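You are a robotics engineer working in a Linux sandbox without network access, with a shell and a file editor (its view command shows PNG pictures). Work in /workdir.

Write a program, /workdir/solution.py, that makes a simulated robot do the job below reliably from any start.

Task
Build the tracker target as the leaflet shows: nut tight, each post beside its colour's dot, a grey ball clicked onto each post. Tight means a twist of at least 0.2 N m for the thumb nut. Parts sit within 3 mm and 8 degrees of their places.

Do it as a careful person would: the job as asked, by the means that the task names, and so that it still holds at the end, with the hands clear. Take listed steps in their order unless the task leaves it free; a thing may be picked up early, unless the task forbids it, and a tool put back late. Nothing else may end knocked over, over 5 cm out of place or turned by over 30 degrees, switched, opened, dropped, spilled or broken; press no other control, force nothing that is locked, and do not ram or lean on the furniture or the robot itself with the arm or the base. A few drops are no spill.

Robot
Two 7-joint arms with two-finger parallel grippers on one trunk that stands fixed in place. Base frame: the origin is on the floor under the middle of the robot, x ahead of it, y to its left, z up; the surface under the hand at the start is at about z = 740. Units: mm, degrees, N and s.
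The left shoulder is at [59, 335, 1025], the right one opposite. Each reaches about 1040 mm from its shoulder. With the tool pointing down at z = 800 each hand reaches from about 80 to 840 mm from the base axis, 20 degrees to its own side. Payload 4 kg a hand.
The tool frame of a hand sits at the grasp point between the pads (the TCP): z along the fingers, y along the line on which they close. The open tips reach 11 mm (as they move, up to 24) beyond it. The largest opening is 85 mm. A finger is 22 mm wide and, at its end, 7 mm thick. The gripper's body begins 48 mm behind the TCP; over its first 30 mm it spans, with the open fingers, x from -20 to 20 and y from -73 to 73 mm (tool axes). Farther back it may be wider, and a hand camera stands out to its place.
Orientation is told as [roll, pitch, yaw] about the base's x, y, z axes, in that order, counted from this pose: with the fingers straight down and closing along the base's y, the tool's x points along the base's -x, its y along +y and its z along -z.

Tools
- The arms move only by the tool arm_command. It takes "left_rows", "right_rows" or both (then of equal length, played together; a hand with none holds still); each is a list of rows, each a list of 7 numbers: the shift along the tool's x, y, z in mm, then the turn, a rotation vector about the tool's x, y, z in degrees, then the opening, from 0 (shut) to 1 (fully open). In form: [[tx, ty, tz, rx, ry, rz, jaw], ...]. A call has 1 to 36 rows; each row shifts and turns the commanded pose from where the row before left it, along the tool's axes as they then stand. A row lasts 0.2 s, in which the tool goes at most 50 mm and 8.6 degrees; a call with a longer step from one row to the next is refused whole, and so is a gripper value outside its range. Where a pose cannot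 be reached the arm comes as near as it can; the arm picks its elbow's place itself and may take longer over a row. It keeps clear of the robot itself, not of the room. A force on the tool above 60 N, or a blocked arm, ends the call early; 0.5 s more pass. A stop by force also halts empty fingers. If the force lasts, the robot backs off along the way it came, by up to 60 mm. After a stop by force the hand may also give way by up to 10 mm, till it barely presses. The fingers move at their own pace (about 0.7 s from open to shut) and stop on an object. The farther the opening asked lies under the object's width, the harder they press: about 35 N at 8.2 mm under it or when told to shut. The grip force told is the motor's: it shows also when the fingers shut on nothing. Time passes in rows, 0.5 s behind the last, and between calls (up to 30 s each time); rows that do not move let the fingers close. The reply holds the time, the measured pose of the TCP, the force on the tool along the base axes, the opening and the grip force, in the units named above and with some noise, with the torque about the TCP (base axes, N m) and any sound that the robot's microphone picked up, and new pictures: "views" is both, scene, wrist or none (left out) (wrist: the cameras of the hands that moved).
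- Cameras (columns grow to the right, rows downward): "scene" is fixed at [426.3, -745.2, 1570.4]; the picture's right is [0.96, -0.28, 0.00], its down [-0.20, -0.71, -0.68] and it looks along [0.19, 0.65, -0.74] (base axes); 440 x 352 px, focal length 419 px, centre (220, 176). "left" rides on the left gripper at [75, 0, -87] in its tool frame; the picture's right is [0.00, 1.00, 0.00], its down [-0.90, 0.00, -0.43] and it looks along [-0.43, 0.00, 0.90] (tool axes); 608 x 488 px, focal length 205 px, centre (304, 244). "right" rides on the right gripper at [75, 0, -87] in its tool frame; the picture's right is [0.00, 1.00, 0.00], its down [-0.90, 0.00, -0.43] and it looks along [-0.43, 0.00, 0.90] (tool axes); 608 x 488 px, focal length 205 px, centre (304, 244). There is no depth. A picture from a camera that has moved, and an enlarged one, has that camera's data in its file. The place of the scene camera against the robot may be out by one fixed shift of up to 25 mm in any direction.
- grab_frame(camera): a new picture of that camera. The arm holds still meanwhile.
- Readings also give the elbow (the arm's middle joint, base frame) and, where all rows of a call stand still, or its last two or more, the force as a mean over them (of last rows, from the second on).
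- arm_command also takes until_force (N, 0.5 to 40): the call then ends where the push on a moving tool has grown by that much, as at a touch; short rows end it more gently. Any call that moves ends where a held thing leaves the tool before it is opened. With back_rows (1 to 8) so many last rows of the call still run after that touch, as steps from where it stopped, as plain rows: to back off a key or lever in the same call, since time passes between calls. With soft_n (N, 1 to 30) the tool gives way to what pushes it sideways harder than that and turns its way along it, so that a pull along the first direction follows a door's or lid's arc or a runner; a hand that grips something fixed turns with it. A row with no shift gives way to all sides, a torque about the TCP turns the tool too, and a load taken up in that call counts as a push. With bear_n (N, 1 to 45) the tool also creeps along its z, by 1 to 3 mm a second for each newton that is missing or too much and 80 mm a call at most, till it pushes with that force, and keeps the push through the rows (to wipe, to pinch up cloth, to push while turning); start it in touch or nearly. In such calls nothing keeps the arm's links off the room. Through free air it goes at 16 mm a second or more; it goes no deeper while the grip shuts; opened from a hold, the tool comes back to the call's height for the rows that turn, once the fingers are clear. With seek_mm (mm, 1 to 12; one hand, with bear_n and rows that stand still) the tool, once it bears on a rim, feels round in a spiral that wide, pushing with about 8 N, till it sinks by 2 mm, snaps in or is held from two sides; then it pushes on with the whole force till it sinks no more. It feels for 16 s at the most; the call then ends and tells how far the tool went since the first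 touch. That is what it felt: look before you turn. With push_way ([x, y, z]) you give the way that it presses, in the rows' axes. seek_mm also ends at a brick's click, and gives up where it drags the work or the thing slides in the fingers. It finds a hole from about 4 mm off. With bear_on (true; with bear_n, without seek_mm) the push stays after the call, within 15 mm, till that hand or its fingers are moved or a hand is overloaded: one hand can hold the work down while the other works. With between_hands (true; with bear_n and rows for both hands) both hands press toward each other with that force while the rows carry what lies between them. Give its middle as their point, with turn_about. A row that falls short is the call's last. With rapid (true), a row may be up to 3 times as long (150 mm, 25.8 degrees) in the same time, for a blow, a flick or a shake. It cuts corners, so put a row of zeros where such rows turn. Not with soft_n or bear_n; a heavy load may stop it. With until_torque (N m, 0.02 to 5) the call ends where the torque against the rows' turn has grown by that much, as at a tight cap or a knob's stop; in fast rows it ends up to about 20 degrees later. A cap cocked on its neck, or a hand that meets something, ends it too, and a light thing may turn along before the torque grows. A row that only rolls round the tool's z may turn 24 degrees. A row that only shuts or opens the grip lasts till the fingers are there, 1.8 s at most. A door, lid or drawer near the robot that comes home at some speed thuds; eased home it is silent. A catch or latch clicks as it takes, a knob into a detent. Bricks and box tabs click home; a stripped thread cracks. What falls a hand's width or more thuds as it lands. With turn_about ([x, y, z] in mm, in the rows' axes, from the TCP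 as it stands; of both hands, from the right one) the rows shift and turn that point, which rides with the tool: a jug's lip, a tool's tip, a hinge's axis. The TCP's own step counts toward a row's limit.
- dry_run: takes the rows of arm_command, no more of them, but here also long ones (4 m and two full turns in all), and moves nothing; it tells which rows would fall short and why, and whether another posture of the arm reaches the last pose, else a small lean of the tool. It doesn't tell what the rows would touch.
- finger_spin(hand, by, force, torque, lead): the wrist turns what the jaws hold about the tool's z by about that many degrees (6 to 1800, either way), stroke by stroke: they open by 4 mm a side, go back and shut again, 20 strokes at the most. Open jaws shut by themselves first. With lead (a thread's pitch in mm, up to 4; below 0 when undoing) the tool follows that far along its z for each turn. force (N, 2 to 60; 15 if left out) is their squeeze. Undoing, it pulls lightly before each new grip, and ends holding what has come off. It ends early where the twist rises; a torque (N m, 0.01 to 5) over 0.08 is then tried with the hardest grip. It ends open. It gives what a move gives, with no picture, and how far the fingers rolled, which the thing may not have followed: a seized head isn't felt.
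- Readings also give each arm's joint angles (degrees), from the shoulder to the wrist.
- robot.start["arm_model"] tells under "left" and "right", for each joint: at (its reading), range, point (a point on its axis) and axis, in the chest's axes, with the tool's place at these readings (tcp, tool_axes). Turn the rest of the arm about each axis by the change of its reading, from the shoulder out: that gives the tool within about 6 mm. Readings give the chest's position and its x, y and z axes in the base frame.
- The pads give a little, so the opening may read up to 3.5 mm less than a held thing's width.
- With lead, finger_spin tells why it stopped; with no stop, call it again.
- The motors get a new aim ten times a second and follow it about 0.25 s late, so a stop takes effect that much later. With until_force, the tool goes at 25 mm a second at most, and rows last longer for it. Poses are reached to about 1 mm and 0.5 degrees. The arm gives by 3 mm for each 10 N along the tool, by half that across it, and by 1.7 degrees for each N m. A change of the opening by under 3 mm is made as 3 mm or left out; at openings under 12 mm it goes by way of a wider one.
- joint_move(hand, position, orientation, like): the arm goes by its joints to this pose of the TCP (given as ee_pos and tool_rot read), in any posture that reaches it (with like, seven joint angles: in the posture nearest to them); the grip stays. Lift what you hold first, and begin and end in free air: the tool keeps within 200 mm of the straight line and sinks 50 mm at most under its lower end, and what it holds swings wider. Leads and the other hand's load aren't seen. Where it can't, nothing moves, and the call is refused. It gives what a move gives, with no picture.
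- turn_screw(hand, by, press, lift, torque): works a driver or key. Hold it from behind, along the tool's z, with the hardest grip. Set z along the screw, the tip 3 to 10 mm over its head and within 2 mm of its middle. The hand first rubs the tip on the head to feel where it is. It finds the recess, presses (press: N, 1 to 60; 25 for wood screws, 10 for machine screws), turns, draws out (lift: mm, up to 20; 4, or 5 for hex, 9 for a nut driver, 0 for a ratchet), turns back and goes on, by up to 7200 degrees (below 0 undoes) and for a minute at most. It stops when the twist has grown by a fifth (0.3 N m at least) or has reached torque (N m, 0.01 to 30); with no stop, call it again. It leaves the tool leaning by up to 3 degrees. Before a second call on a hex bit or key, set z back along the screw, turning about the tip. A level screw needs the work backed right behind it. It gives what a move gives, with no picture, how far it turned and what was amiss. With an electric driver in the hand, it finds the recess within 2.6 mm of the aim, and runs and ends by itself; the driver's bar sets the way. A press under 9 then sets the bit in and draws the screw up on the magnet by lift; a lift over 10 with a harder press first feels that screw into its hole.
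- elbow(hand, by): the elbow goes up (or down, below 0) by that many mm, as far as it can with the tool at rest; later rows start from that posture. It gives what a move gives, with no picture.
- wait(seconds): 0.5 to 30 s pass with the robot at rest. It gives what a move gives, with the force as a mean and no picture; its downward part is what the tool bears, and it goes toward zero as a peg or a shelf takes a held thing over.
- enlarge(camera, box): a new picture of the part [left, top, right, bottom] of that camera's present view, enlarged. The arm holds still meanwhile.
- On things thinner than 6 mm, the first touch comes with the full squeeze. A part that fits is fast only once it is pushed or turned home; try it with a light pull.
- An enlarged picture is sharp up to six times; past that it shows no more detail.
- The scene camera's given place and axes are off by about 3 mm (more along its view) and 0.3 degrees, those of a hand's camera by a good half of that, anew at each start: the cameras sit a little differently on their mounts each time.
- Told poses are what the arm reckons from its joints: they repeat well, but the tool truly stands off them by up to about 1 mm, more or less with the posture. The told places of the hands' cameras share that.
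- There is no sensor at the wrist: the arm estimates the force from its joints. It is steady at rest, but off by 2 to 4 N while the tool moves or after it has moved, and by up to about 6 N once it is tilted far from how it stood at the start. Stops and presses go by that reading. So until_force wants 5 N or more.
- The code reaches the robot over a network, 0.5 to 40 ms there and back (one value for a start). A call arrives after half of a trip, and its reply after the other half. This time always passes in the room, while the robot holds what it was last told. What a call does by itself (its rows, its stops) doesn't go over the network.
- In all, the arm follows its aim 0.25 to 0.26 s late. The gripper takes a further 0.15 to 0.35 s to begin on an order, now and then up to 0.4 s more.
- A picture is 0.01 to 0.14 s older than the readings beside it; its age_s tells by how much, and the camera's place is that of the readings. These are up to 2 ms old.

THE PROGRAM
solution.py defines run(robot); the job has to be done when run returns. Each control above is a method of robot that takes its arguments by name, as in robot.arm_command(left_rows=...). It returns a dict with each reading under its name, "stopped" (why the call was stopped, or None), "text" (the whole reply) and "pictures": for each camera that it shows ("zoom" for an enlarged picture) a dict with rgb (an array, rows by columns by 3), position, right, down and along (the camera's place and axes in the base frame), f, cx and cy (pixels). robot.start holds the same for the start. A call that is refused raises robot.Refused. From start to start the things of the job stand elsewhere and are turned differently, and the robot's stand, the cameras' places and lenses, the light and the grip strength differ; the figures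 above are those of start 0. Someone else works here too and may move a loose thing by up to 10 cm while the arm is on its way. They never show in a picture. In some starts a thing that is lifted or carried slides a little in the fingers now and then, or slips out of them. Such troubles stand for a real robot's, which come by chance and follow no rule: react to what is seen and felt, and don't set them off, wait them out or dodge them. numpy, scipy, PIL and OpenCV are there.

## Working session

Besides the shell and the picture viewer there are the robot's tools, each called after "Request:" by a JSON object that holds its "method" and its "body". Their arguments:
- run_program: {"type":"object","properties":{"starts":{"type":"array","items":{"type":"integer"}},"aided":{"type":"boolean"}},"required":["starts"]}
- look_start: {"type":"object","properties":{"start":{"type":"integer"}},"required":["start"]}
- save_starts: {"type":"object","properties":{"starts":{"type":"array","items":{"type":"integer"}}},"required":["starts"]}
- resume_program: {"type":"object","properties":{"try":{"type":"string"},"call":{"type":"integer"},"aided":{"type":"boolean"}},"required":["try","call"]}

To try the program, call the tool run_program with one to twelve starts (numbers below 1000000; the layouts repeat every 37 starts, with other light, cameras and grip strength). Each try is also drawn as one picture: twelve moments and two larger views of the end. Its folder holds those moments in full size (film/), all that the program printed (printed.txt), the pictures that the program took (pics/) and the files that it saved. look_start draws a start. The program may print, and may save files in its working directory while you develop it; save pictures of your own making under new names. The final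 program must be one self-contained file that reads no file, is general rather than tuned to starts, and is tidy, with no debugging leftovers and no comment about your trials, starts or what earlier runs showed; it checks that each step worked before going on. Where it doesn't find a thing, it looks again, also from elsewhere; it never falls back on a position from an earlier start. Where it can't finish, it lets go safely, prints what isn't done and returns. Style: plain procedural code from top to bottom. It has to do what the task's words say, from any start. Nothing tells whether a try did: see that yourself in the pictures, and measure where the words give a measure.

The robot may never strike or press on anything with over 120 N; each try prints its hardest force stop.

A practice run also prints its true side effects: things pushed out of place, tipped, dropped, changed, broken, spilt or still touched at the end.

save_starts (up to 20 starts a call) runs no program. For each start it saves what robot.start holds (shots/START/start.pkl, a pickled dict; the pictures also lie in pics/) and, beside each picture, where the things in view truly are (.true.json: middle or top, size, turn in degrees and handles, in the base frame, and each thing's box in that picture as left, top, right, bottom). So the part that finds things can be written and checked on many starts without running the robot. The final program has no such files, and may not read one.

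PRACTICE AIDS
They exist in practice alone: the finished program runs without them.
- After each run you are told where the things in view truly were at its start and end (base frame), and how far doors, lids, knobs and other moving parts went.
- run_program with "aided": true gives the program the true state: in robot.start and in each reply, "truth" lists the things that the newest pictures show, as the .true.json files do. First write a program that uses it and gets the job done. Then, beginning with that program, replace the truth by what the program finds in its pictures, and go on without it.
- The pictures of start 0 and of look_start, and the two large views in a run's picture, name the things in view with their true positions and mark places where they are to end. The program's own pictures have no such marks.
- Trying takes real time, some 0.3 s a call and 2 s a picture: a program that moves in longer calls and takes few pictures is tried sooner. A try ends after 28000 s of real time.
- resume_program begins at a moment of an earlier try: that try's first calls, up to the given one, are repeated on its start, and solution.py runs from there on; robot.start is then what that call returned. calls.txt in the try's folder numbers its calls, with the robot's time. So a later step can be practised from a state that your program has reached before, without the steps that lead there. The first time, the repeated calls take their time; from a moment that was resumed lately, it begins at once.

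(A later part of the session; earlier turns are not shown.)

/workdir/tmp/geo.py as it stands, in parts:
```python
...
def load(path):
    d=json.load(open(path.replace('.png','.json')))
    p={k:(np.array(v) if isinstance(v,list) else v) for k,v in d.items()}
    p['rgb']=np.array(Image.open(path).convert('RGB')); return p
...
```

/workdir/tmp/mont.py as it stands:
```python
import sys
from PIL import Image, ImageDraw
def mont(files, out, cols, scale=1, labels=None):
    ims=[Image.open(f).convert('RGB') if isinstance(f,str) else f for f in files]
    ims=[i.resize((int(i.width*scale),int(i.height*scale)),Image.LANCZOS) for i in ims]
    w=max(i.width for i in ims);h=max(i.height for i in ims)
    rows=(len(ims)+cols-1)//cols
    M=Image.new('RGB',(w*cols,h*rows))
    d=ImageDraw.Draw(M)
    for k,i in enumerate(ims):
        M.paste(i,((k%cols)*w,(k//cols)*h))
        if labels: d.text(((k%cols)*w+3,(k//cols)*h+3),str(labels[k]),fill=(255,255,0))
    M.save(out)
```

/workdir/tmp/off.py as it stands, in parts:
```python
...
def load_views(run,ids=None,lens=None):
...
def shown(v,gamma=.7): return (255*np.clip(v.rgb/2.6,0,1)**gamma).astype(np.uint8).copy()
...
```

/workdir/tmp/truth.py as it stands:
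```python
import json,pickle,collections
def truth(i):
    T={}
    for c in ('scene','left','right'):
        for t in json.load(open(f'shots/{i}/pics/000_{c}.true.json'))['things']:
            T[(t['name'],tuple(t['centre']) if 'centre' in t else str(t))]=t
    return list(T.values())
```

```bash
cd /workdir; cat src/i_work.py; ls src; cat tmp/devlog.py tmp/drop1.py
```

```text
# ---------------------------------------------------------------- the work

# For each family: the force to lower it with, and the height above its seat under which it has gone on.
FEEL = {"spacer": (12, 5), "frame": (12, 5), "nut": (7, 8), "post": (7, 3.5), "ball": (7, 3.5)}
AIMS = ((0, 0), (0, 0), (1.3, 0), (-1.3, 0), (0, 1.2), (0, -1.2))       # ahead and aside of the seat as it is seen
TIGHT, NUT_SQUEEZE = 0.2, 31.0     # the twist in N m that the nut must bear, and the squeeze in N to turn it with


def list_steps():
    """The leaflet's steps in order. Each names a kind of part, what it goes onto, its seat there and how deep."""
    def step(name, kind, onto, seat, depth):
        return SimpleNamespace(name=name, kind=kind, onto=onto, seat=np.array(seat, float), depth=depth, part=None)

    stack, z = {}, BASE_TOP
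    for kind in (SHORT_SPACER, STAR, LONG_SPACER, BAR):
        stack[kind.name] = step(f"{kind.name} on the stem", kind, None, z * UP, STEM_TOP - z)
        z += kind.height
    nut = step("thumb nut tight", NUT, stack[BAR.name], BAR.height * UP, STEM_TOP - z)
    posts = [step(f"{colour} post on the {frame.name}", POSTS[colour], stack[frame.name], socket - 10 * UP, 10)
             for frame in (STAR, BAR) for colour, socket in frame.seats]
    balls = [step(f"ball on the {post.name}", BALL, post, (post.kind.height - 6) * UP, 6) for post in posts]
    return [*stack.values(), nut, *posts, *balls]


def seat_of(step):
    return compose(step.onto.part.pose if step.onto else cell.base, (step.seat, np.eye(3)))


def pick_up(move):
    """Takes the part as planned; gives False, with nothing touched, if a close look calls for a new plan."""
    hand, part, kind = move.hand, move.part, move.part.kind
    arm, planned = cell.arms[hand], part.pose
    park(other_hand(hand))
    untangle(hand)
    arm.opening = kind.width + 2 * PLAY
    travel(hand, raised(gripping(kind, planned, move.heading, move.tilt), HOVER))
    look_around(hand)
    look_closely(hand, part)
    turned = turn_of(part.pose[1] @ planned[1].T)
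    tool = gripping(kind, part.pose, move.heading + turned[2], move.tilt)
    if length(part.pose[0] - planned[0]) > 8 or length(turned) > 12 or np.isinf(
            pose_cost(hand, tool, kind.width, room_without(part), HOVER)):
        return False
    play(hand, [raised(tool, 30)], rest=2)
    settle(hand, raised(tool, 30))
    if play(hand, [tool], 5, until_force=8)["stopped"]:
        play(hand, [raised(tool, HOVER)])
        raise Trouble(f"the fingers met something on their way to the {kind.name}")
    width = set_opening(hand, 0)
    if not -5 < width - kind.width < 2:
        let_go(hand, kind)
        raise Trouble(f"the fingers closed to {width} mm instead of on the {kind.name}")
    arm.load, arm.hold, arm.origin, part.pose = part, compose(inverse(tool_pose(hand)), part.pose), part.pose, None
    arm.hold[0][1] -= placed([0, 0, kind.grip], arm.hold)[1]
    play(hand, [raised(tool, 14)], 4, rest=0)
    play(hand, [raised(tool, HOVER)], 12)
    check_load(hand)
    return True


def holding_at(hand, pose):
    """The tool's pose that puts its load at `pose`."""
    return compose(pose, inverse(cell.arms[hand].hold))


def let_go(hand, kind):
    arm = cell.arms[hand]
    arm.load = None
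    set_opening(hand, kind.width + 2 * PLAY)
    play(hand, [raised(arm.aim, 20)], 7, rest=0)
    play(hand, [within_reach(hand, raised(arm.aim, HOVER - 20))], 12)


def set_down(hand, pose):
    part = cell.arms[hand].load
    travel(hand, holding_at(hand, raised(pose, 25)))
    look_at_load(hand)
    play(hand, [holding_at(hand, raised(pose, 14))], rest=2)
    settle(hand, holding_at(hand, raised(pose, 14)))
    feel_down(hand, 18, 5)
    check_load(hand)
    part.pose = pose
    let_go(hand, part.kind)


def hover_near(hand, step, seat):
    """Brings the load near its seat, held back where there is room so that the camera sees past it."""
    part = cell.arms[hand].load
    room = room_without(part)
    for back, up in ((18, 14), (9, 26), (0, 40), (0, 14)):
        place, axes = holding_at(hand, raised(seat, step.depth + up))
        tool = place - back * along(heading_and_tilt(axes)[0]), axes
        if pose_cost(hand, tool, part.kind.width, room, 0) < np.inf:
            break
    travel(hand, tool)


def clicks_on(hand):
    """Pushes the ball home; tells whether it was heard to snap."""
    return any("snap" in feel_down(hand, 3, force)["text"] for force in (18, 26))


def bring_home(hand, step, spin):
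    """Lowers the load onto its seat, and looks and aims anew till it goes on. Gives the seat as it was seen."""
    arm, kind = cell.arms[hand], step.kind
    force, slack = FEEL[kind.family]
    for ahead, aside in AIMS:
        hover_near(hand, step, spun(seat_of(step), spin))
        if not look_at_load(hand):
            raise Trouble(f"the {kind.name} doesn't sit in the fingers as it should")
        seat = look_at_seat(hand, step)
        heading = heading_and_tilt(tool_pose(hand)[1])[0]
        tool = holding_at(hand, spun((seat[0] + ahead * along(heading) + aside * along(heading + 90), seat[1]), spin))
        if np.isinf(pose_cost(hand, raised(tool, 3), kind.width, [(obstacles(), np.inf)], 0)):
            raise Trouble(f"the {kind.name} has slid too far in the fingers")
        play(hand, [raised(tool, step.depth + 14)], 8, rest=0)
        play(hand, [raised(tool, step.depth + 3)], 4, rest=2)
        settle(hand, raised(tool, step.depth + 3))
        log('over', load_pose(hand)[0] - seat[0])
        feel_down(hand, step.depth + 6, force, 2 if step.depth < 15 else 4)
        check_load(hand)
        log('down', load_pose(hand)[0] - seat[0])
        if load_pose(hand)[0][2] - seat[0][2] < slack and (kind is not BALL or clicks_on(hand)):
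            return seat
        log('RETRY')
        play(hand, [raised(tool, step.depth + 14)], 5)
    raise Trouble(f"the {kind.name} doesn't go onto its seat")


def twist(hand, opening, by, **options):
    """Grips the nut anew with the wrist in the middle of its range, turns it slowly on, and opens."""
    place, axes = cell.arms[hand].aim = tool_pose(hand)
    back = wrap(heading_and_tilt(axes)[0] - arm_bearing(hand, (place, axes))) - by / 2
    play(hand, [(place, axes @ turn([0, 0, back * share])) for share in (0.5, 1)])
    set_opening(hand, opening)
    log('grip', cell.reading[hand + "_grasp_force"])
    stopped = play(hand, [(place, axes @ turn([0, 0, back + angle])) for angle in range(3, by + 1, 3)], **options)["stopped"]
    set_opening(hand, NUT.width + 2 * PLAY)
    log('twist', stopped)
    return stopped


def nut_opening(hand):
    """The opening to ask for so that the pads press on the nut as they should, or else as hard as they can."""
    for under in range(6, 12):
        set_opening(hand, NUT.width - under)
        squeeze = cell.reading[hand + "_grasp_force"]
        set_opening(hand, NUT.width + 2 * PLAY)
        if squeeze > NUT_SQUEEZE:
            return NUT.width - under
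    return 0


def tighten(hand):
    """Spins the nut down its thread, turns it on till the pads slip, and tests twice that it bears the twist.

    The squeeze is kept so low that the pads slip before the loose base turns along.
    """
    arm = cell.arms[hand]
    arm.load, arm.opening = None, NUT.width + 2 * PLAY
    for _ in range(15):
        if order("finger_spin", hand=hand, by=1500, force=15, torque=TIGHT, lead=0.75)["stopped"]:
            arm.aim = tool_pose(hand)
            opening = nut_opening(hand)
            for _ in range(2):
                twist(hand, opening, 90)
            if all(twist(hand, opening, 45, until_torque=TIGHT) for _ in range(2)):
                return True
    return False


def put_on(move, step):
    """Seats the load; it counts as on if it is seen there, or if it was felt to go on and lies nowhere else."""
    hand, kind = move.hand, step.kind
    seat = bring_home(hand, step, turn_of(move.goal[1] @ seat_of(step)[1].T)[2])
    holds = kind is not NUT or tighten(hand)
    let_go(hand, kind)
    if not holds:
        raise Trouble("the nut doesn't come tight")
    seen = find_on_seat(hand, kind, seat)
    if seen is None:
        survey()
    step.part = next((part for part in cell.parts if part.kind is kind and part.pose is None), None)
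    if step.part is None:
        raise Trouble(f"the {kind.name} has come off its seat")
    step.part.pose, step.part.built = (seat_of(step)[0], (seen or seat)[1]), True
    if kind is NUT:
        follow_target(hand)


def empty_hands():
    """Puts what a hand still holds back where it came from."""
    for hand, arm in cell.arms.items():
        if arm.load:
            set_down(hand, arm.origin)


def do_step(step):
    """Works at one step, surveying the table anew after each trouble, till it is done or seems hopeless."""
    for _ in range(12):
        try:
            empty_hands()
            if cell.stale:
                survey()
            move = choose_move(step)
            log('PLAN', step.name, move.part.pose[0], move.hand, move.cost, move.heading, move.tilt, move.final, move.goal[0])
            if pick_up(move):
                if move.final:
                    put_on(move, step)
                else:
                    set_down(move.hand, move.goal)
        except Trouble as trouble:
            log('TROUBLE', trouble)
            print(f"{step.name}: {trouble}")
            cell.stale = True
        if step.part:
            return True
    return False


def inspect(steps):
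    """Looks at each ball once more; one that is missing, and its post if that is missing too, is to be done again."""
    park("left")
    go_to_view("right", cell.base[0], 0)
    for ball in [step for step in steps if step.kind is BALL]:
        for step in (ball, ball.onto):
            if find_on_seat("right", step.kind, step.part.pose):
                break
            print(f"{step.name}: it is no longer on its seat")
            step.part.built, step.part.pose, cell.stale = False, None, True
            step.part = None


def run(robot):
    cell.robot, cell.reading = robot, robot.start
    cell.arms = {hand: measure_arm(hand) for hand in SIDE}
    cell.parts = [SimpleNamespace(kind=kind, pose=None, built=False) for kind in STOCK]
    cell.base, cell.floor, cell.surveys, cell.stale = None, None, 0, True
    steps = list_steps()
    try:
        for hand in SIDE:
            swing_to(hand, rest_pose(hand))
        for _ in range(3):
            if all(step.part for step in steps) or not all(do_step(step) for step in steps if not step.part):
                break
            inspect(steps)
        empty_hands()
        for hand in SIDE:
            park(hand)
    except Trouble as trouble:
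        print(trouble)
    undone = [step.name for step in steps if not step.part]
    print("Not done: " + "; ".join(undone) if undone else "The tracker target is built.")
a_head.py
b_parts.py
c_arm.py
d_cam.py
e_fit.py
f_find.py
g_plan.py
h_look.py
i_work.py

import pickle, time
LOG = open('log.txt', 'w')
def log(*a): print(*[np.round(v,2).tolist() if isinstance(v,(np.ndarray,float,np.floating)) else v for v in a], file=LOG, flush=True)
VIEWS = []
_order = order
NCALL = [0]
TRUTH = {}
def order(name, **a):
    NCALL[0] += 1
    r = _order(name, **a)
    if r.get('truth'): TRUTH[NCALL[0]] = r['truth']; pickle.dump(TRUTH, open('truth.pkl', 'wb'))
    if name != 'enlarge':
        h = a.get('hand') or ('left' if 'left_rows' in a else 'right')
        c = cell.reading
        hd, tl = heading_and_tilt(tool_pose(h)[1])
        extra = {k: v for k, v in a.items() if 'rows' not in k and k not in ('hand', 'like', 'position', 'orientation')}
        note = [l for l in r['text'].split('\n') if not l.startswith(('time', 'left_', 'right_', 'chest', 'left joints allow', 'right joints allow'))]
        if r['stopped']: note = ['STOP:' + str(r['stopped'])] + [l for l in note if str(r['stopped']) not in l]
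        if 'push_way' in extra: extra['push_way'] = 1
        log(' ', NCALL[0], name[:5], h[0], c['time'], c[h+'_ee_pos'], round(float(wrap(hd)),1), round(float(tl),1), 'F', c[h+'_force'], 'w', c[h+'_width'], c[h+'_grasp_force'], [int(j) for j in c[h+'_joint angles']], extra or '', note or '')
    return r
_make_view = make_view
def make_view(hand, picture):
    v = _make_view(hand, picture)
    v.id = NCALL[0]
    VIEWS.append(dict(id=NCALL[0], hand=hand, pic={k: x for k, x in picture.items() if k != 'rgb'}, reading={k: x for k, x in cell.reading.items() if k not in ('pictures', 'text', 'arm_model')}, lens=cell.arms[hand].lens.copy()))
    pickle.dump(VIEWS, open('views.pkl', 'wb'))
    return v

FITS = []
def DBG(view, shapes, pose):
    FITS.append(dict(id=view.id, shapes=shapes, pose=pose, eye=view.eye, axes=view.axes, hidden=np.packbits(view.hidden)))
    pickle.dump(FITS, open('fits.pkl', 'wb'))

def begin(robot):
    cell.robot, cell.reading = robot, robot.start
    cell.arms = {hand: measure_arm(hand) for hand in SIDE}
    cell.parts = [SimpleNamespace(kind=kind, pose=None, built=False) for kind in STOCK]
    cell.base, cell.floor, cell.surveys, cell.stale = None, None, 0, True
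    for hand in SIDE: swing_to(hand, rest_pose(hand))
    survey()
def drop(kind, where, tip, height, k=0):
    part = [p for p in cell.parts if p.kind is kind and p.pose][0]
    spot = np.array(where, float) if where is not None else free_spots(part)[k]
    hand = 'left' if part.pose[0][1] > 0 else 'right'
    room = room_without(part)
    cands = [(pose_cost(hand, gripping(kind, part.pose, h, t), kind.width, room, HOVER) + abs(t - (35 if tip else 5)) / 20, h, t) for t in range(0, 45, 5)
             for h in (bearing(part.pose[1][:, 0]) + np.arange(22.5, 360, 45) if kind.family == 'frame' else range(-180, 180, 15))]
    c, h, t = min(cands)
    if not pick_up(SimpleNamespace(hand=hand, part=part, heading=h, tilt=t)): return
    arm = cell.arms[hand]
    axes = tool_axes(bearing(spot - arm.shoulder) if kind.family != 'frame' else h, t - tip)
    travel(hand, (spot + height * UP - axes @ middle_of(kind, arm.hold), axes))
    arm.load = None; set_opening(hand, 60); play(hand, [raised(arm.aim, 60)])
    cell.floor = np.maximum(cell.floor, height_map([placed(lathe((30, 0), (30, 20)), (spot, np.eye(3)))]))
    log('DROPPED', kind.name, spot)
def run(robot):
    begin(robot)
    b = cell.base[0]
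    for args in ((SHORT_SPACER, None, 65, 45), (LONG_SPACER, None, 65, 45, 2), (NUT, None, 65, 60, 2), (BAR, b + [-70, -290, 0], 0, 45), (STAR, b + [-75, 40, 0], 0, 50)):
        try: drop(*args)
        except Exception as e: log('FAILED', args[0].name, repr(e))
    survey()
    for y in (-250, -100, 50, 200):
        h = 'left' if y > 0 else 'right'; park(other_hand(h)); travel(h, (np.array([480, y, 900.]), tool_axes(0, 5))); snap(h, (64, 30, 544, 415))
    robot.grab_frame(camera='scene')
```

```bash
cd /workdir; cat tmp/off.py; cat tmp/lg.sh; cat tmp/tr.py; for r in 4 6 10 24; do echo == $r; grep -E "^(survey|DROPPED|FAILED|base)" runs/027_start$r/log.txt | cut -c1-700; ls runs/027_start$r; done
```

```text
import sys,glob,pickle,os; sys.path.insert(0,'/workdir/tmp')
from PIL import Image
from mont import mont
from truth import truth
for f in sorted(glob.glob('/workdir/src/[a-y]_*.py')): exec(compile(open(f).read(),f,'exec'),globals())
def log(*a): print(*[np.round(v,2).tolist() if isinstance(v,(np.ndarray,float,np.floating)) else v for v in a])
def load_views(run,ids=None,lens=None):
    V=pickle.load(open(f'/workdir/runs/{run}/views.pkl','rb'))
    F=sorted(glob.glob(f'/workdir/runs/{run}/pics/*_zoom.png'),key=lambda f:int(os.path.basename(f).split('_')[0]))
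    cell.arms={h:SimpleNamespace(lens=np.zeros(3),gains=None,load=None,opening=85.) for h in SIDE}
    out=[]
    for d,f in zip(V,F):
        if ids is not None and d['id'] not in ids: continue
        cell.reading=d['reading']; cell.arms[d['hand']].lens=d['lens'] if lens is None else lens[d['hand']]
        raw=np.array(Image.open(f).convert('RGB'))
        v=make_view(d['hand'],dict(d['pic'],rgb=raw)); v.id=d['id']; v.hand=d['hand']; v.raw=raw; v.file=f
        out.append(v)
    return out
def shown(v,gamma=.7): return (255*np.clip(v.rgb/2.6,0,1)**gamma).astype(np.uint8).copy()
def draw(im,v,pts,col=(255,0,255)):
    u=cv2.convexHull(np.clip(project(v,pts),-5000,5000).astype(np.float32)); cv2.polylines(im,[(u*16).astype(np.int32)],True,col,1,cv2.LINE_AA,4)
NAMES={'four-armed star':'star','two-armed bar':'bar','long post':'green post','medium post':'blue post','short post':'red post','marker ball':'ball'}
KINDS={k.name:k for k in STOCK}
def load_old(run):
    dd=pickle.load(open(f'/workdir/runs/{run}/data.pkl','rb'))
    cell.arms={h:SimpleNamespace(lens=np.zeros(3),gains=None,load=None,opening=85.) for h in SIDE}
    def mk(d):
        h=d['hand']; p=d['pic']; A=np.column_stack([p['right'],p['down'],p['along']])@LENS_AXES.T
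        cell.reading={h+'_ee_pos':np.array(p['position'])-A@LENS,h+'_tool_rot':Rotation.from_matrix(A@READ_ZERO).as_euler('xyz',degrees=True),h+'_width':d['width']}
        v=make_view(h,p); v.hand=h; v.tag=d['tag']; return v
    for h in SIDE:
        r=calibrate(h,[mk(d) for d in dd['D'] if d['tag']=='fingers' and d['hand']==h]); log(run,h,cell.arms[h].lens,r.share)
    return [mk(d) for d in dd['D']],dd['T']
def overlay(v,shapes,pose,span=1,crop=None,up=1):
    im=shown(v,.6)
    if up>1: im=cv2.resize(im,None,fx=up,fy=up,interpolation=cv2.INTER_CUBIC)
    P,N,G,C=find_edges(v,shapes,pose,span); G=np.where(C>.2,G,np.nan); U=project(v,P); f=lambda u:tuple(int(x) for x in ((u+.5)*up-.5)*16)
    for u,n,g in zip(U,N,G):
        cv2.circle(im,f(u),14,(255,0,255),-1,cv2.LINE_AA,4)
        if np.isfinite(g): cv2.circle(im,f(u+g*n),14,(255,255,0),-1,cv2.LINE_AA,4)
    im=Image.fromarray(im)
    if crop:
        a=np.vstack([project(v,placed(s.points,pose)) for s in shapes]); c=(a.min(0)+a.max(0))/2*up; r=np.ptp(a,axis=0).max()*up*.6
        im=im.crop([int(x) for x in (*(c-r),*(c+r))]).resize((crop,crop),Image.LANCZOS)
    return im
def residuals(views,shapes,pose,span=1):
    out=[]
    for s in shapes:
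        if not s.colour: continue
        sh=[SimpleNamespace(**{**vars(o),'colour':o.colour if o is s else None}) for o in shapes]
        g=np.concatenate([np.where(e[3]>.2,e[2],np.nan)/scale_at(v,pose[0]) for v in views for e in [find_edges(v,sh,pose,span)]])
        out.append(f'{s.colour}:{np.nanmedian(g):.2f}({np.isfinite(g).sum()}/{len(g)})' if np.isfinite(g).any() else s.colour+':-')
    return ' '.join(out)
from scipy.optimize import least_squares
def parfit(items,make,x0,spans=(4,2,1,.7)):
    """items: list of (view,pose); each gets its own xy+yaw. make(x)->shapes"""
    x0=np.array(x0,float); n=len(x0); x=x0.copy(); poses=[p for v,p in items]
    for span in spans:
        sh=make(x); obs=[]
        for k,(v,_) in enumerate(items):
            poses[k]=fit([v],sh,poses[k],on_floor(3,3),span).pose
            for i,s in enumerate(sh):
                if not s.colour: continue
                one=[SimpleNamespace(**{**vars(o),'colour':o.colour if o is s else None}) for o in sh]
                P,N,G,C=find_edges(v,one,poses[k],span); ok=C>.2
                if ok.any(): obs.append((k,i,N[ok],(project(v,P[ok])*N[ok]).sum(1)+G[ok]))
        def res(y):
            sh=make(y[:n]); q=y[n:].reshape(-1,3)
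            ps=[(p[0]+[a[0],a[1],0],turn(a[2]*UP)@p[1]) for p,a in zip(poses,q)]
            return np.concatenate([((project(items[k][0],placed(sh[i].points,ps[k]))@N.T).max(0)-t)/1.0 for k,i,N,t in obs]+[(y[:n]-x0)*.05,y[n:]*.05])
        s=least_squares(res,np.r_[x,np.zeros(3*len(items))],loss='cauchy',f_scale=1.0,max_nfev=12); x=s.x[:n]
    return x,poses,np.median(abs(s.fun))
def survey_views(run):
    V=load_views(run); lens={}
    for h in SIDE:
        cell.arms[h].lens=np.zeros(3); calibrate(h,[v for v in V if v.focal>500 and v.hand==h]); lens[h]=cell.arms[h].lens
    return load_views(run,lens=lens)
def show_fits(run,ids=None,out='/workdir/tmp/a.png',cols=4,scale=.65,raw=False):
    V={v.id:v for v in load_views(run,ids=ids)}; ims=[]; lab=[]
    F={f['id']:f for f in pickle.load(open(f'/workdir/runs/{run}/fits.pkl','rb'))}
    for i,v in V.items():
        if i in F and not raw:
            f=F[i]; v.eye,v.axes=f['eye'],f['axes']; v.hidden=np.unpackbits(f['hidden']).reshape(v.hidden.shape)
            im=overlay(v,f['shapes'],f['pose'],.8)
        else: im=Image.fromarray(shown(v,.6))
        ims.append(im); lab.append(i)
    mont(ims,out,cols,scale,lab)

def first_survey(run):
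    D=pickle.load(open(f'/workdir/runs/{run}/views.pkl','rb'))[:17]; ids=[d['id'] for d in D]
    V=load_views(run,ids); lens={}
    for h in SIDE:
        cell.arms[h].lens=np.zeros(3); calibrate(h,[v for v in V if v.focal>500 and v.hand==h]); lens[h]=cell.arms[h].lens
    return [v for v in load_views(run,ids,lens=lens) if v.focal<500],lens
#!/bin/bash
# compact log: notes and stops only
awk '/^ +[0-9]+ /{ if ($0 ~ /STOP|reach|sound|Sound|click|thud|heard|\[.[a-z]/) print; next} {print}' /workdir/runs/$1/log.txt | sed -e 's/\[-\?[0-9]*, -\?[0-9]*, -\?[0-9]*, -\?[0-9]*, -\?[0-9]*, -\?[0-9]*, -\?[0-9]*\]//' -e 's/np.float64//g' -e 's/stopped in row \([0-9]*\) ([a-z]* hand): the force on the tool changed by as much as was asked; the commanded pose now lies on the row.s line, as far along as the tool got/touch/' -e "s/{'until_force': \([0-9]*\)}/u\1/" -e 's/, / /g' -e 's/\.0\b//g' | grep -v '^survey' | cut -c1-${2:-200}
import pickle,sys
T=pickle.load(open(f'/workdir/runs/{sys.argv[1]}/truth.pkl','rb'))
for i in map(int,sys.argv[3:]):
    print(i,[(t['centre'],t['yaw'],t['tilt']) for t in T.get(i,[]) if sys.argv[2] in t['name']])
== 4
base 0.93
survey [('short spacer', [435.0, 161.0, 740.0], np.True_), ('star', [741.0, 300.0, 740.0], np.True_), ('long spacer', [445.0, 49.0, 740.0], np.True_), ('bar', [729.0, -27.0, 740.0], np.True_), ('thumb nut', [670.0, -156.0, 740.0], np.True_), ('red post', [533.0, 414.0, 740.0], np.True_), ('blue post', [587.0, 304.0, 744.0], np.True_), ('green post', [587.0, 354.0, 744.0], np.True_), ('red post', [625.0, 168.0, 740.0], np.True_), ('blue post', [533.0, 304.0, 744.0], np.True_), ('green post', [587.0, 255.0, 744.0], np.True_), ('ball', [564.0, -287.0, 748.0], np.True_), ('ball', [725.0, -204.0, 740.0], np.True_), ('ball', [424.0, -363.0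, 740.0], np.True_), ('ball', [654.0, -203.0, 740.0], np.Tr
FAILED short spacer Trouble('joint_move was refused (it found no way there; nothing moved)')
FAILED long spacer Trouble('the long spacer is not where it was seen')
DROPPED thumb nut [560.0, -150.0, 740.0]
DROPPED bar [505.42, -283.77, 740.0]
DROPPED star [500.42, 46.23, 740.0]
base 0.27
survey [('short spacer', None, None), ('star', None, None), ('long spacer', [444.0, 35.0, 740.0], np.True_), ('bar', [485.0, -290.0, 740.0], np.True_), ('thumb nut', [546.0, -129.0, 753.0], np.False_), ('red post', [533.0, 415.0, 740.0], np.True_), ('blue post', [533.0, 305.0, 744.0], np.True_), ('green post', [587.0, 355.0, 744.0], np.True_), ('red post', [625.0, 168.0, 740.0], np.True_), ('blue post', [587.0, 305.0, 744.0], np.True_), ('green post', [587.0, 255.0, 744.0], np.True_), ('ball', [564.0, -287.0, 748.0], np.True_), ('ball', [726.0, -203.0, 740.0], np.True_), ('ball', [654.0, -202.0, 740.0], np.True_), ('ball', [382.0, -237.0, 740.0], np.True_), ('ball', [427.0, -168.0, 740.0], n
calls.txt
film
film.png
fits.pkl
log.txt
pics
printed.txt
solution.py
truth.pkl
views.pkl
== 6
base 0.97
survey [('short spacer', [523.0, 213.0, 740.0], np.True_), ('star', [780.0, 262.0, 740.0], np.True_), ('long spacer', [789.0, 132.0, 740.0], np.True_), ('bar', [839.0, -271.0, 740.0], np.True_), ('thumb nut', [532.0, -206.0, 740.0], np.True_), ('red post', [594.0, 271.0, 740.0], np.True_), ('blue post', [686.0, 255.0, 744.0], np.True_), ('green post', [686.0, 305.0, 744.0], np.True_), ('red post', [541.0, 120.0, 740.0], np.True_), ('blue post', [632.0, 255.0, 744.0], np.True_), ('green post', [686.0, 205.0, 744.0], np.True_), ('ball', [644.0, -308.0, 748.0], np.True_), ('ball', [687.0, -295.0, 748.0], np.True_), ('ball', [574.0, -298.0, 740.0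], np.True_), ('ball', [737.0, -326.0, 740.0], np.
FAILED short spacer Trouble('the fingers closed to 0.0 mm instead of on the short spacer')
FAILED long spacer Trouble('the left arm fell short of its pose')
DROPPED thumb nut [560.0, -170.0, 740.0]
DROPPED bar [604.65, -334.11, 740.0]
DROPPED star [599.65, -4.11, 740.0]
base 0.86
survey [('short spacer', [456.0, 225.0, 740.0], np.True_), ('star', None, None), ('long spacer', [317.0, 539.0, 740.0], np.True_), ('bar', None, None), ('thumb nut', [558.0, -221.0, 753.0], np.False_), ('red post', [541.0, 120.0, 740.0], np.True_), ('blue post', [686.0, 255.0, 744.0], np.True_), ('green post', [686.0, 205.0, 744.0], np.True_), ('red post', [594.0, 270.0, 740.0], np.True_), ('blue post', [632.0, 254.0, 744.0], np.True_), ('green post', [686.0, 305.0, 744.0], np.True_), ('ball', [686.0, -295.0, 748.0], np.True_), ('ball', [574.0, -298.0, 740.0], np.True_), ('ball', [737.0, -325.0, 740.0], np.True_), ('ball', [464.0, -259.0, 740.0], np.True_), ('ball', [424.0, -246.0, 740.0], n
calls.txt
film
film.png
fits.pkl
log.txt
pics
printed.txt
solution.py
truth.pkl
views.pkl
== 10
base 0.98
survey [('short spacer', [551.0, 28.0, 740.0], np.True_), ('star', [754.0, 71.0, 740.0], np.True_), ('long spacer', [480.0, -16.0, 740.0], np.True_), ('bar', [760.0, -262.0, 740.0], np.True_), ('thumb nut', [648.0, -275.0, 740.0], np.True_), ('red post', [501.0, 280.0, 740.0], np.True_), ('blue post', [636.0, 154.0, 744.0], np.True_), ('green post', [636.0, 205.0, 744.0], np.True_), ('red post', [494.0, 105.0, 740.0], np.True_), ('blue post', [582.0, 155.0, 744.0], np.True_), ('green post', [637.0, 105.0, 744.0], np.True_), ('ball', [588.0, -288.0, 740.0], np.True_), ('ball', [693.0, -349.0, 740.0], np.True_), ('ball', [492.0, -320.0, 740.0], np.True_),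 ('ball', [730.0, -396.0, 740.0], np.Tr
DROPPED short spacer [430.0, 40.0, 740.0]
DROPPED long spacer [510.0, -190.0, 740.0]
DROPPED thumb nut [510.0, -90.0, 740.0]
DROPPED bar [554.73, -434.59, 740.0]
DROPPED star [549.73, -104.59, 740.0]
base 0.86
survey [('short spacer', [454.0, 19.0, 740.0], np.True_), ('star', None, None), ('long spacer', None, None), ('bar', None, None), ('thumb nut', [524.0, -85.0, 753.0], np.False_), ('red post', [501.0, 281.0, 740.0], np.True_), ('blue post', [637.0, 156.0, 744.0], np.True_), ('green post', [637.0, 105.0, 744.0], np.True_), ('red post', [494.0, 105.0, 740.0], np.True_), ('blue post', [583.0, 155.0, 744.0], np.True_), ('green post', [637.0, 205.0, 744.0], np.True_), ('ball', [588.0, -287.0, 740.0], np.True_), ('ball', [625.0, -460.0, 748.0], np.True_), ('ball', [492.0, -320.0, 740.0], np.True_), ('ball', [582.0, -495.0, 748.0], np.True_), ('ball', [693.0, -350.0, 740.0], np.True_), ('ball', [730
calls.txt
film
film.png
fits.pkl
log.txt
pics
printed.txt
solution.py
truth.pkl
views.pkl
== 24
base 0.9
survey [('short spacer', [711.0, 67.0, 740.0], np.True_), ('star', [729.0, 254.0, 740.0], np.True_), ('long spacer', [626.0, -94.0, 740.0], np.True_), ('bar', [452.0, -64.0, 740.0], np.True_), ('thumb nut', [701.0, 23.0, 740.0], np.True_), ('red post', [400.0, 265.0, 740.0], np.True_), ('blue post', [587.0, 306.0, 744.0], np.True_), ('green post', [587.0, 356.0, 744.0], np.True_), ('red post', [381.0, 356.0, 740.0], np.True_), ('blue post', [533.0, 305.0, 744.0], np.True_), ('green post', [586.0, 256.0, 744.0], np.True_), ('ball', [514.0, -308.0, 748.0], np.True_), ('ball', [586.0, -343.0, 748.0], np.True_), ('ball', [455.0, -331.0, 740.0], np.True_), ('ball', [586.0, -243.0, 748.0], np.True
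DROPPED short spacer [460.0, 60.0, 740.0]
DROPPED long spacer [560.0, -150.0, 740.0]
FAILED thumb nut Trouble('the thumb nut is no longer between the fingers')
DROPPED bar [503.9, -282.93, 740.0]
DROPPED star [498.9, 47.07, 740.0]
base 0.96
survey [('short spacer', [627.0, 18.0, 767.0], np.False_), ('star', None, None), ('long spacer', None, None), ('bar', None, None), ('thumb nut', [705.0, 25.0, 753.0], np.False_), ('red post', [400.0, 265.0, 740.0], np.True_), ('blue post', [586.0, 306.0, 744.0], np.True_), ('green post', [586.0, 257.0, 744.0], np.True_), ('red post', [381.0, 357.0, 740.0], np.True_), ('blue post', [533.0, 305.0, 744.0], np.True_), ('green post', [588.0, 355.0, 744.0], np.True_), ('ball', [586.0, -243.0, 748.0], np.True_), ('ball', [525.0, -311.0, 748.0], np.True_), ('ball', [586.0, -343.0, 748.0], np.True_), ('ball', [455.0, -331.0, 740.0], np.True_), ('ball', [475.0, -185.0, 740.0], np.True_), ('ball', [475
calls.txt
film
film.png
fits.pkl
log.txt
pics
printed.txt
solution.py
truth.pkl
views.pkl
```

```bash
cd /workdir; cat > tmp/t_d.py <<'E'
exec(open('/workdir/tmp/off.py').read())
ims=[];lab=[]
for r in (4,6,10,24):
    V=load_views(f'027_start{r}')[-4:]
    for v in V[:3]: ims.append(Image.fromarray(shown(v,.6))); lab.append(f'{r}:{v.id}')
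mont(ims,'/workdir/tmp/a.png',3,.75,lab)
for r in (4,6,10,24):
    T=pickle.load(open(f'/workdir/runs/027_start{r}/truth.pkl','rb')); last={}
    for k in sorted(T):
        for t in T[k]:
            if any(n in t['name'] for n in ('star','bar','spacer','nut','base')): last[t['name']]=(k,t['centre'],t['yaw'],t['tilt'])
    print(r,last)
E
python tmp/t_d.py
```

```text
4 {'short spacer': (140, [457.0, 118.0, 750.0], 133.0, 90), 'four-armed star': (140, [503.0, 48.0, 766.0], -78.0, 1), 'long spacer': (140, [443.0, 34.0, 755.0], 156.0, 0), 'two-armed bar': (140, [483.0, -294.0, 748.0], 169.0, 0), 'thumb nut': (140, [552.0, -127.0, 752.0], -62.0, 90)}
6 {'short spacer': (151, [457.0, 225.0, 750.0], -28.0, 0), 'four-armed star': (151, [600.0, -3.0, 760.0], -84.0, 10), 'long spacer': (151, [318.0, 540.0, 755.0], 13.0, 180), 'two-armed bar': (151, [603.0, -342.0, 756.0], 87.0, 8), 'thumb nut': (151, [566.0, -221.0, 752.0], -86.0, 90)}
10 {'short spacer': (147, [455.0, 19.0, 750.0], -89.0, 180), 'four-armed star': (147, [551.0, -102.0, 760.0], -82.0, 10), 'long spacer': (147, [528.0, -199.0, 750.0], 94.0, 90), 'two-armed bar': (147, [553.0, -432.0, 755.0], 90.0, 7), 'thumb nut': (147, [514.0, -90.0, 752.0], -70.0, 90)}
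24 {'short spacer': (155, [492.0, 40.0, 750.0], 155.0, 180), 'four-armed star': (155, [497.0, 50.0, 768.0], 19.0, 13), 'long spacer': (155, [577.0, -151.0, 750.0], -75.0, 90), 'two-armed bar': (155, [482.0, -280.0, 748.0], 11.0, 180), 'thumb nut': (155, [713.0, 25.0, 747.0], 22.0, 0)}
```

View /workdir/tmp/a.png

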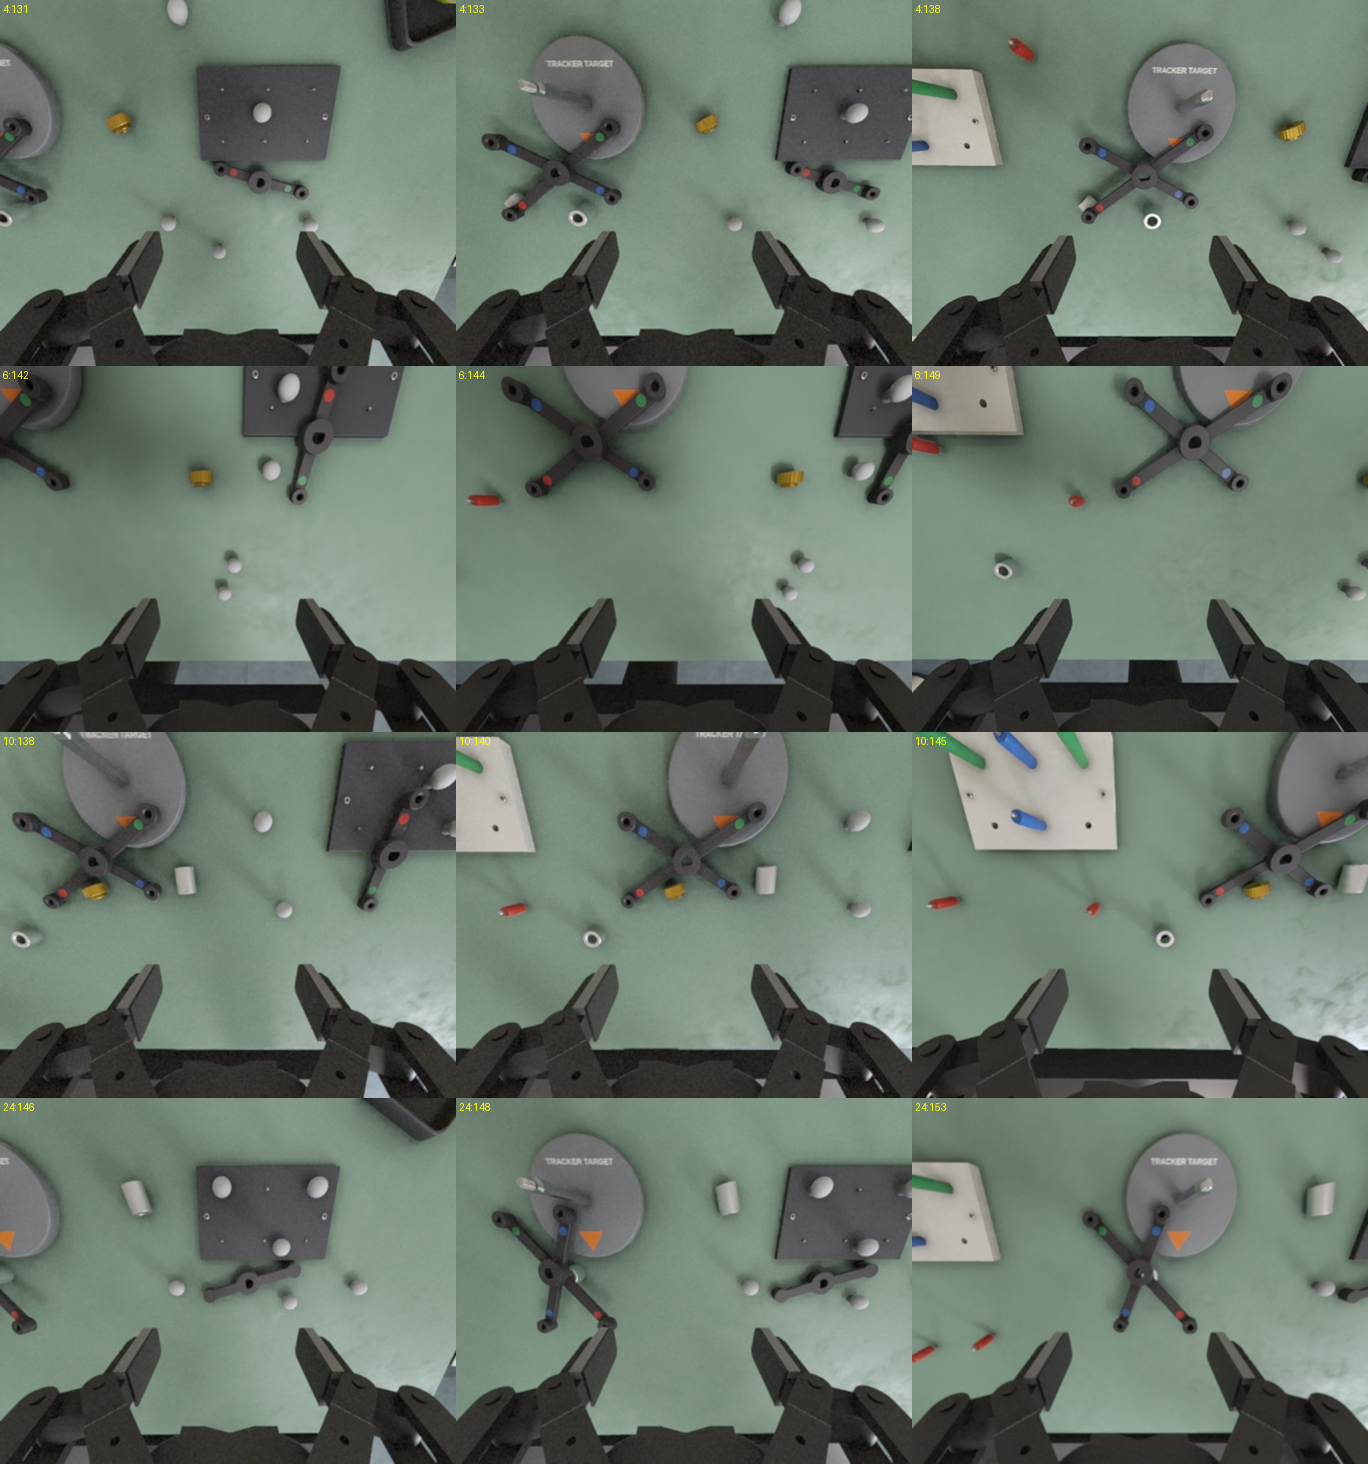

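```bash
cd /workdir; for f in runs/0*/log.txt; do if grep -q "no longer between" $f; then echo "== $f"; grep -n -B3 "no longer between" $f | grep -v '^--' | sed -e 's/\[-\?[0-9]*, -\?[0-9]*, -\?[0-9]*, -\?[0-9]*, -\?[0-9]*, -\?[0-9]*, -\?[0-9]*\]//' -e 's/F \[[^]]*\]//' | cut -c1-190; fi; done | head -120
```

```text
== runs/014_start2/log.txt
53-  69 arm_c l 127.4 [767.6, 140.0, 827.3] -44.7 10.0  w 30.8 26.2   
54-load 70 star 0.83 0.82 | [-0.14, 0.16, -0.84] -0.0 | [-0.14, 0.16, -0.87] -0.05
55-  71 arm_c l 129.4 [748.5, 109.8, 889.5] -44.1 10.1  w 0.0 21.3   ['STOP:stopped in row 7 (left hand): the held thing left the tool; the commanded pose is now the measured one', 'heard: t
56:TROUBLE the star is no longer between the fingers
== runs/024_start5/log.txt
56-  72 arm_c l 153.4 [776.0, 279.9, 827.0] 0.1 10.0  w 30.7 23.7   
57-load 73 star 0.92 0.91 | [-0.54, -0.05, -1.22] 0.17 | [-0.54, -0.05, -1.23] 0.13
58-  74 arm_c l 155.8 [757.2, 214.1, 842.5] -8.5 9.8  w 0.0 14.5   ['STOP:stopped in row 6 (left hand): the held thing left the tool; the commanded pose is now the measured one']
59:TROUBLE the star is no longer between the fingers
309-  309 arm_c l 872.8 [581.5, 255.9, 857.0] -15.1 4.7  w 12.0 23.9   
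310-load 310 blue post 0.82 0.88 | [-0.29, 0.15, -0.08] -0.79 | [1.55, -0.48, 2.65] -1.78
311-  311 arm_c l 875.3 [610.2, 200.5, 891.6] -19.2 5.1  w 0.0 20.0   ['STOP:stopped in row 7 (left hand): the held thing left the tool; the commanded pose is now the measured one']
312:TROUBLE the blue post is no longer between the fingers
== runs/025_start43/log.txt
118-  121 arm_c r 235.1 [836.5, -266.8, 827.3] -42.9 20.3  w 28.8 20.8   
119-  122 arm_c r 240.9 [791.0, -128.4, 1036.7] 32.8 19.9  w 28.8 20.6   
120-  123 arm_c r 242.3 [783.1, -107.8, 1025.5] 44.2 19.8  w 0.0 17.3   ['STOP:stopped in row 4 (right hand): the held thing left the tool; the commanded pose is now the measured one', 'hear
121:TROUBLE the bar is no longer between the fingers
== runs/025_start48/log.txt
30-  48 arm_c l 93.9 [503.3, 443.1, 822.7] -0.1 34.9  w 22.1 45.2   
31-  49 arm_c l 98.3 [575.8, 233.6, 868.9] -24.3 35.0  w 22.1 45.0   
32-  50 arm_c l 100.4 [574.0, 116.6, 880.2] -35.9 34.9  w 0.0 36.0   ['STOP:stopped in row 9 (left hand): the held thing left the tool; the commanded pose is now the measured one', 'heard: t
33:TROUBLE the short spacer is no longer between the fingers
119-  139 arm_c r 310.6 [456.7, -439.6, 832.8] -15.1 -0.0  w 21.6 45.1   
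120-  140 arm_c r 315.2 [564.0, -234.2, 872.2] 17.4 -0.1  w 20.4 0.1   
121-  141 arm_c r 315.8 [565.3, -228.4, 872.4] 18.2 -0.1  w 0.0 35.3   ['STOP:stopped in row 1 (right hand): the held thing left the tool; the commanded pose is now the measured one']
122:TROUBLE the long spacer is no longer between the fingers
== runs/025_start53/log.txt
55-  68 arm_c l 133.2 [700.0, 262.1, 786.5] -8.9 9.8  w 28.4 33.1   
56-  69 arm_c l 135.1 [699.9, 262.5, 827.2] -8.9 9.8  w 28.4 32.4   
57-  70 arm_c l 136.3 [699.9, 262.1, 884.6] -8.9 9.8  w 0.0 24.8   ['STOP:stopped in row 3 (left hand): the held thing left the tool; the commanded pose is now the measured one']
58:TROUBLE the star is no longer between the fingers
282-  268 arm_c l 725.4 [531.7, 355.4, 816.9] -0.1 4.7  w 12.0 32.8   
283-  269 arm_c l 727.3 [531.7, 355.1, 857.6] -0.1 4.7  w 12.0 32.4   
284-  270 arm_c l 728.6 [551.7, 319.8, 887.6] -2.7 4.8  w 0.0 26.9   ['STOP:stopped in row 5 (left hand): the held thing left the tool; the commanded pose is now the measured one']
285:TROUBLE the blue post is no longer between the fingers
== runs/027_start24/log.txt
59-  78 arm_c l 180.2 [696.4, 26.5, 767.6] -45.4 35.0  w 25.3 38.4   
60-  79 arm_c l 181.5 [696.5, 26.5, 781.6] -45.4 35.0  w 24.4 38.7   
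61-  80 arm_c l 182.8 [696.5, 26.7, 822.4] -45.4 35.0  w 0.0 28.2   ['STOP:stopped in row 5 (left hand): the held thing left the tool; the commanded pose is now the measured one']
62:FAILED thumb nut Trouble('the thumb nut is no longer between the fingers')
```

```bash
cd /workdir; cat tmp/ed.py; cat tmp/t_survey2.py; cat tmp/t_plan.py; cat tmp/truth.py; cp -r src tmp/src_027
```

```text
def sub(f,a,b):
    f='/workdir/src/'+f; s=open(f).read(); assert s.count(a)==1,(f,a,s.count(a)); open(f,'w').write(s.replace(a,b))
def cut(f,a,b,new):
    f='/workdir/src/'+f; s=open(f).read(); i=s.index(a); j=s.index(b,i) if b else len(s); open(f,'w').write(s[:i]+new+s[j:])
exec(open('/workdir/tmp/off.py').read())
_log=log; log=lambda *a:None
for run in sys.argv[1:]:
    k=int(run.split('start')[1]); V,lens=first_survey(run)
    cell.base=find_base(V); map_scenery(V)
    for v in V: blank_out(v,BASE[1:],cell.base)
    S=[s for s in sight_parts(V,STOCK) if s.share>CLEAR_SIGHT]
    T=truth(k%37); out=[]; used=set()
    for s in S:
        c=placed([0,0,s.kind.height/2],s.pose)
        d,i=min((length(c-t['centre']),i) for i,t in enumerate(T) if NAMES.get(t['name'],t['name'])==s.kind.name)
        if d<15: used.add(i)
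        if (d>4.5 and s.kind.family!='frame' and not (s.kind is BALL and s.share>.6)) or s.share<.66: out.append(f"{s.kind.name[:7]}:{s.share:.2f}/{d:.0f}"+('' if is_upright(s.pose) else 'L')+(f'@{c[:2].round()}' if d>15 else ''))
    hd=[min(length(s.pose[0]-h) for h in cell.holes) for s in S if s.kind.family=='post' and abs(s.pose[0][2]-744)<.1]
    _log(run,len(S),'holes',np.array(hd),'ball min',min(s.share for s in S if s.kind is BALL),' '.join(out),'MISSED',[(T[i]['name'],T[i]['centre']) for i in range(len(T)) if i not in used])
exec(open('/workdir/tmp/off.py').read())
import time
FLIP=int(os.environ.get('FLIP',0))
def setup(k):
    s=pickle.load(open(f'shots/{k}/start.pkl','rb')); cell.reading=s; cell.arms={h:measure_arm(h) for h in SIDE}
    T=truth(k); m=np.mean([t['centre'] for t in T if t['name']=='medium post'],0)
    cell.base=(np.array([m[0]+15,m[1]-300,740]),np.eye(3)); b=cell.base
    cell.floor=height_map([placed(lathe((60,0),(60,16)),b),placed(block((-65,35),(220,380),(0,14)),b),placed(block((-65,35),(-380,-220),(0,8)),b)])
    cell.table=np.zeros_like(cell.floor); cell.table[100:800,250:1350]=1
    cell.parts=[]
    for t in T:
        K=KINDS[NAMES.get(t['name'],t['name'])]
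        A=turn((t['yaw']+90)*UP) if K.family=='frame' else np.eye(3); p=np.array([*t['centre'][:2],t['foot_top_z'][0]],float)
        if t['tilt']>20:
            p,A=lying(K,np.array([*p[:2],740+K.width/2]),t['yaw']+FLIP)
        cell.parts.append(SimpleNamespace(kind=K,pose=(p,A),built=False))
    cell.parts.append(SimpleNamespace(kind=BALL,pose=(np.array([420,-250,740.]),np.eye(3)),built=False))
for k in map(int,sys.argv[1:]):
    setup(k); out=[]; t0=time.time()
    for step in list_steps():
        for i in range(4):
            try: m=choose_move(step); part=m.part
            except Trouble as e: out.append('FAIL '+step.name); part=[p for p in cell.parts if p.kind is step.kind and not p.built][0]; break
            if m.cost>1.5 or not m.final: out.append(f"{step.kind.name[:2]}:{m.hand[0]}{m.tilt}/{m.cost:.1f}"+('' if m.final else '>'))
            if m.final: break
            part.pose=m.goal
        part.pose=seat_of(step); part.built=True; step.part=part
    print(k,cell.base[0][:2],' '.join(out),round(time.time()-t0))
import json,pickle,collections
def truth(i):
    T={}
    for c in ('scene','left','right'):
        for t in json.load(open(f'shots/{i}/pics/000_{c}.true.json'))['things']:
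            T[(t['name'],tuple(t['centre']) if 'centre' in t else str(t))]=t
    return list(T.values())
```

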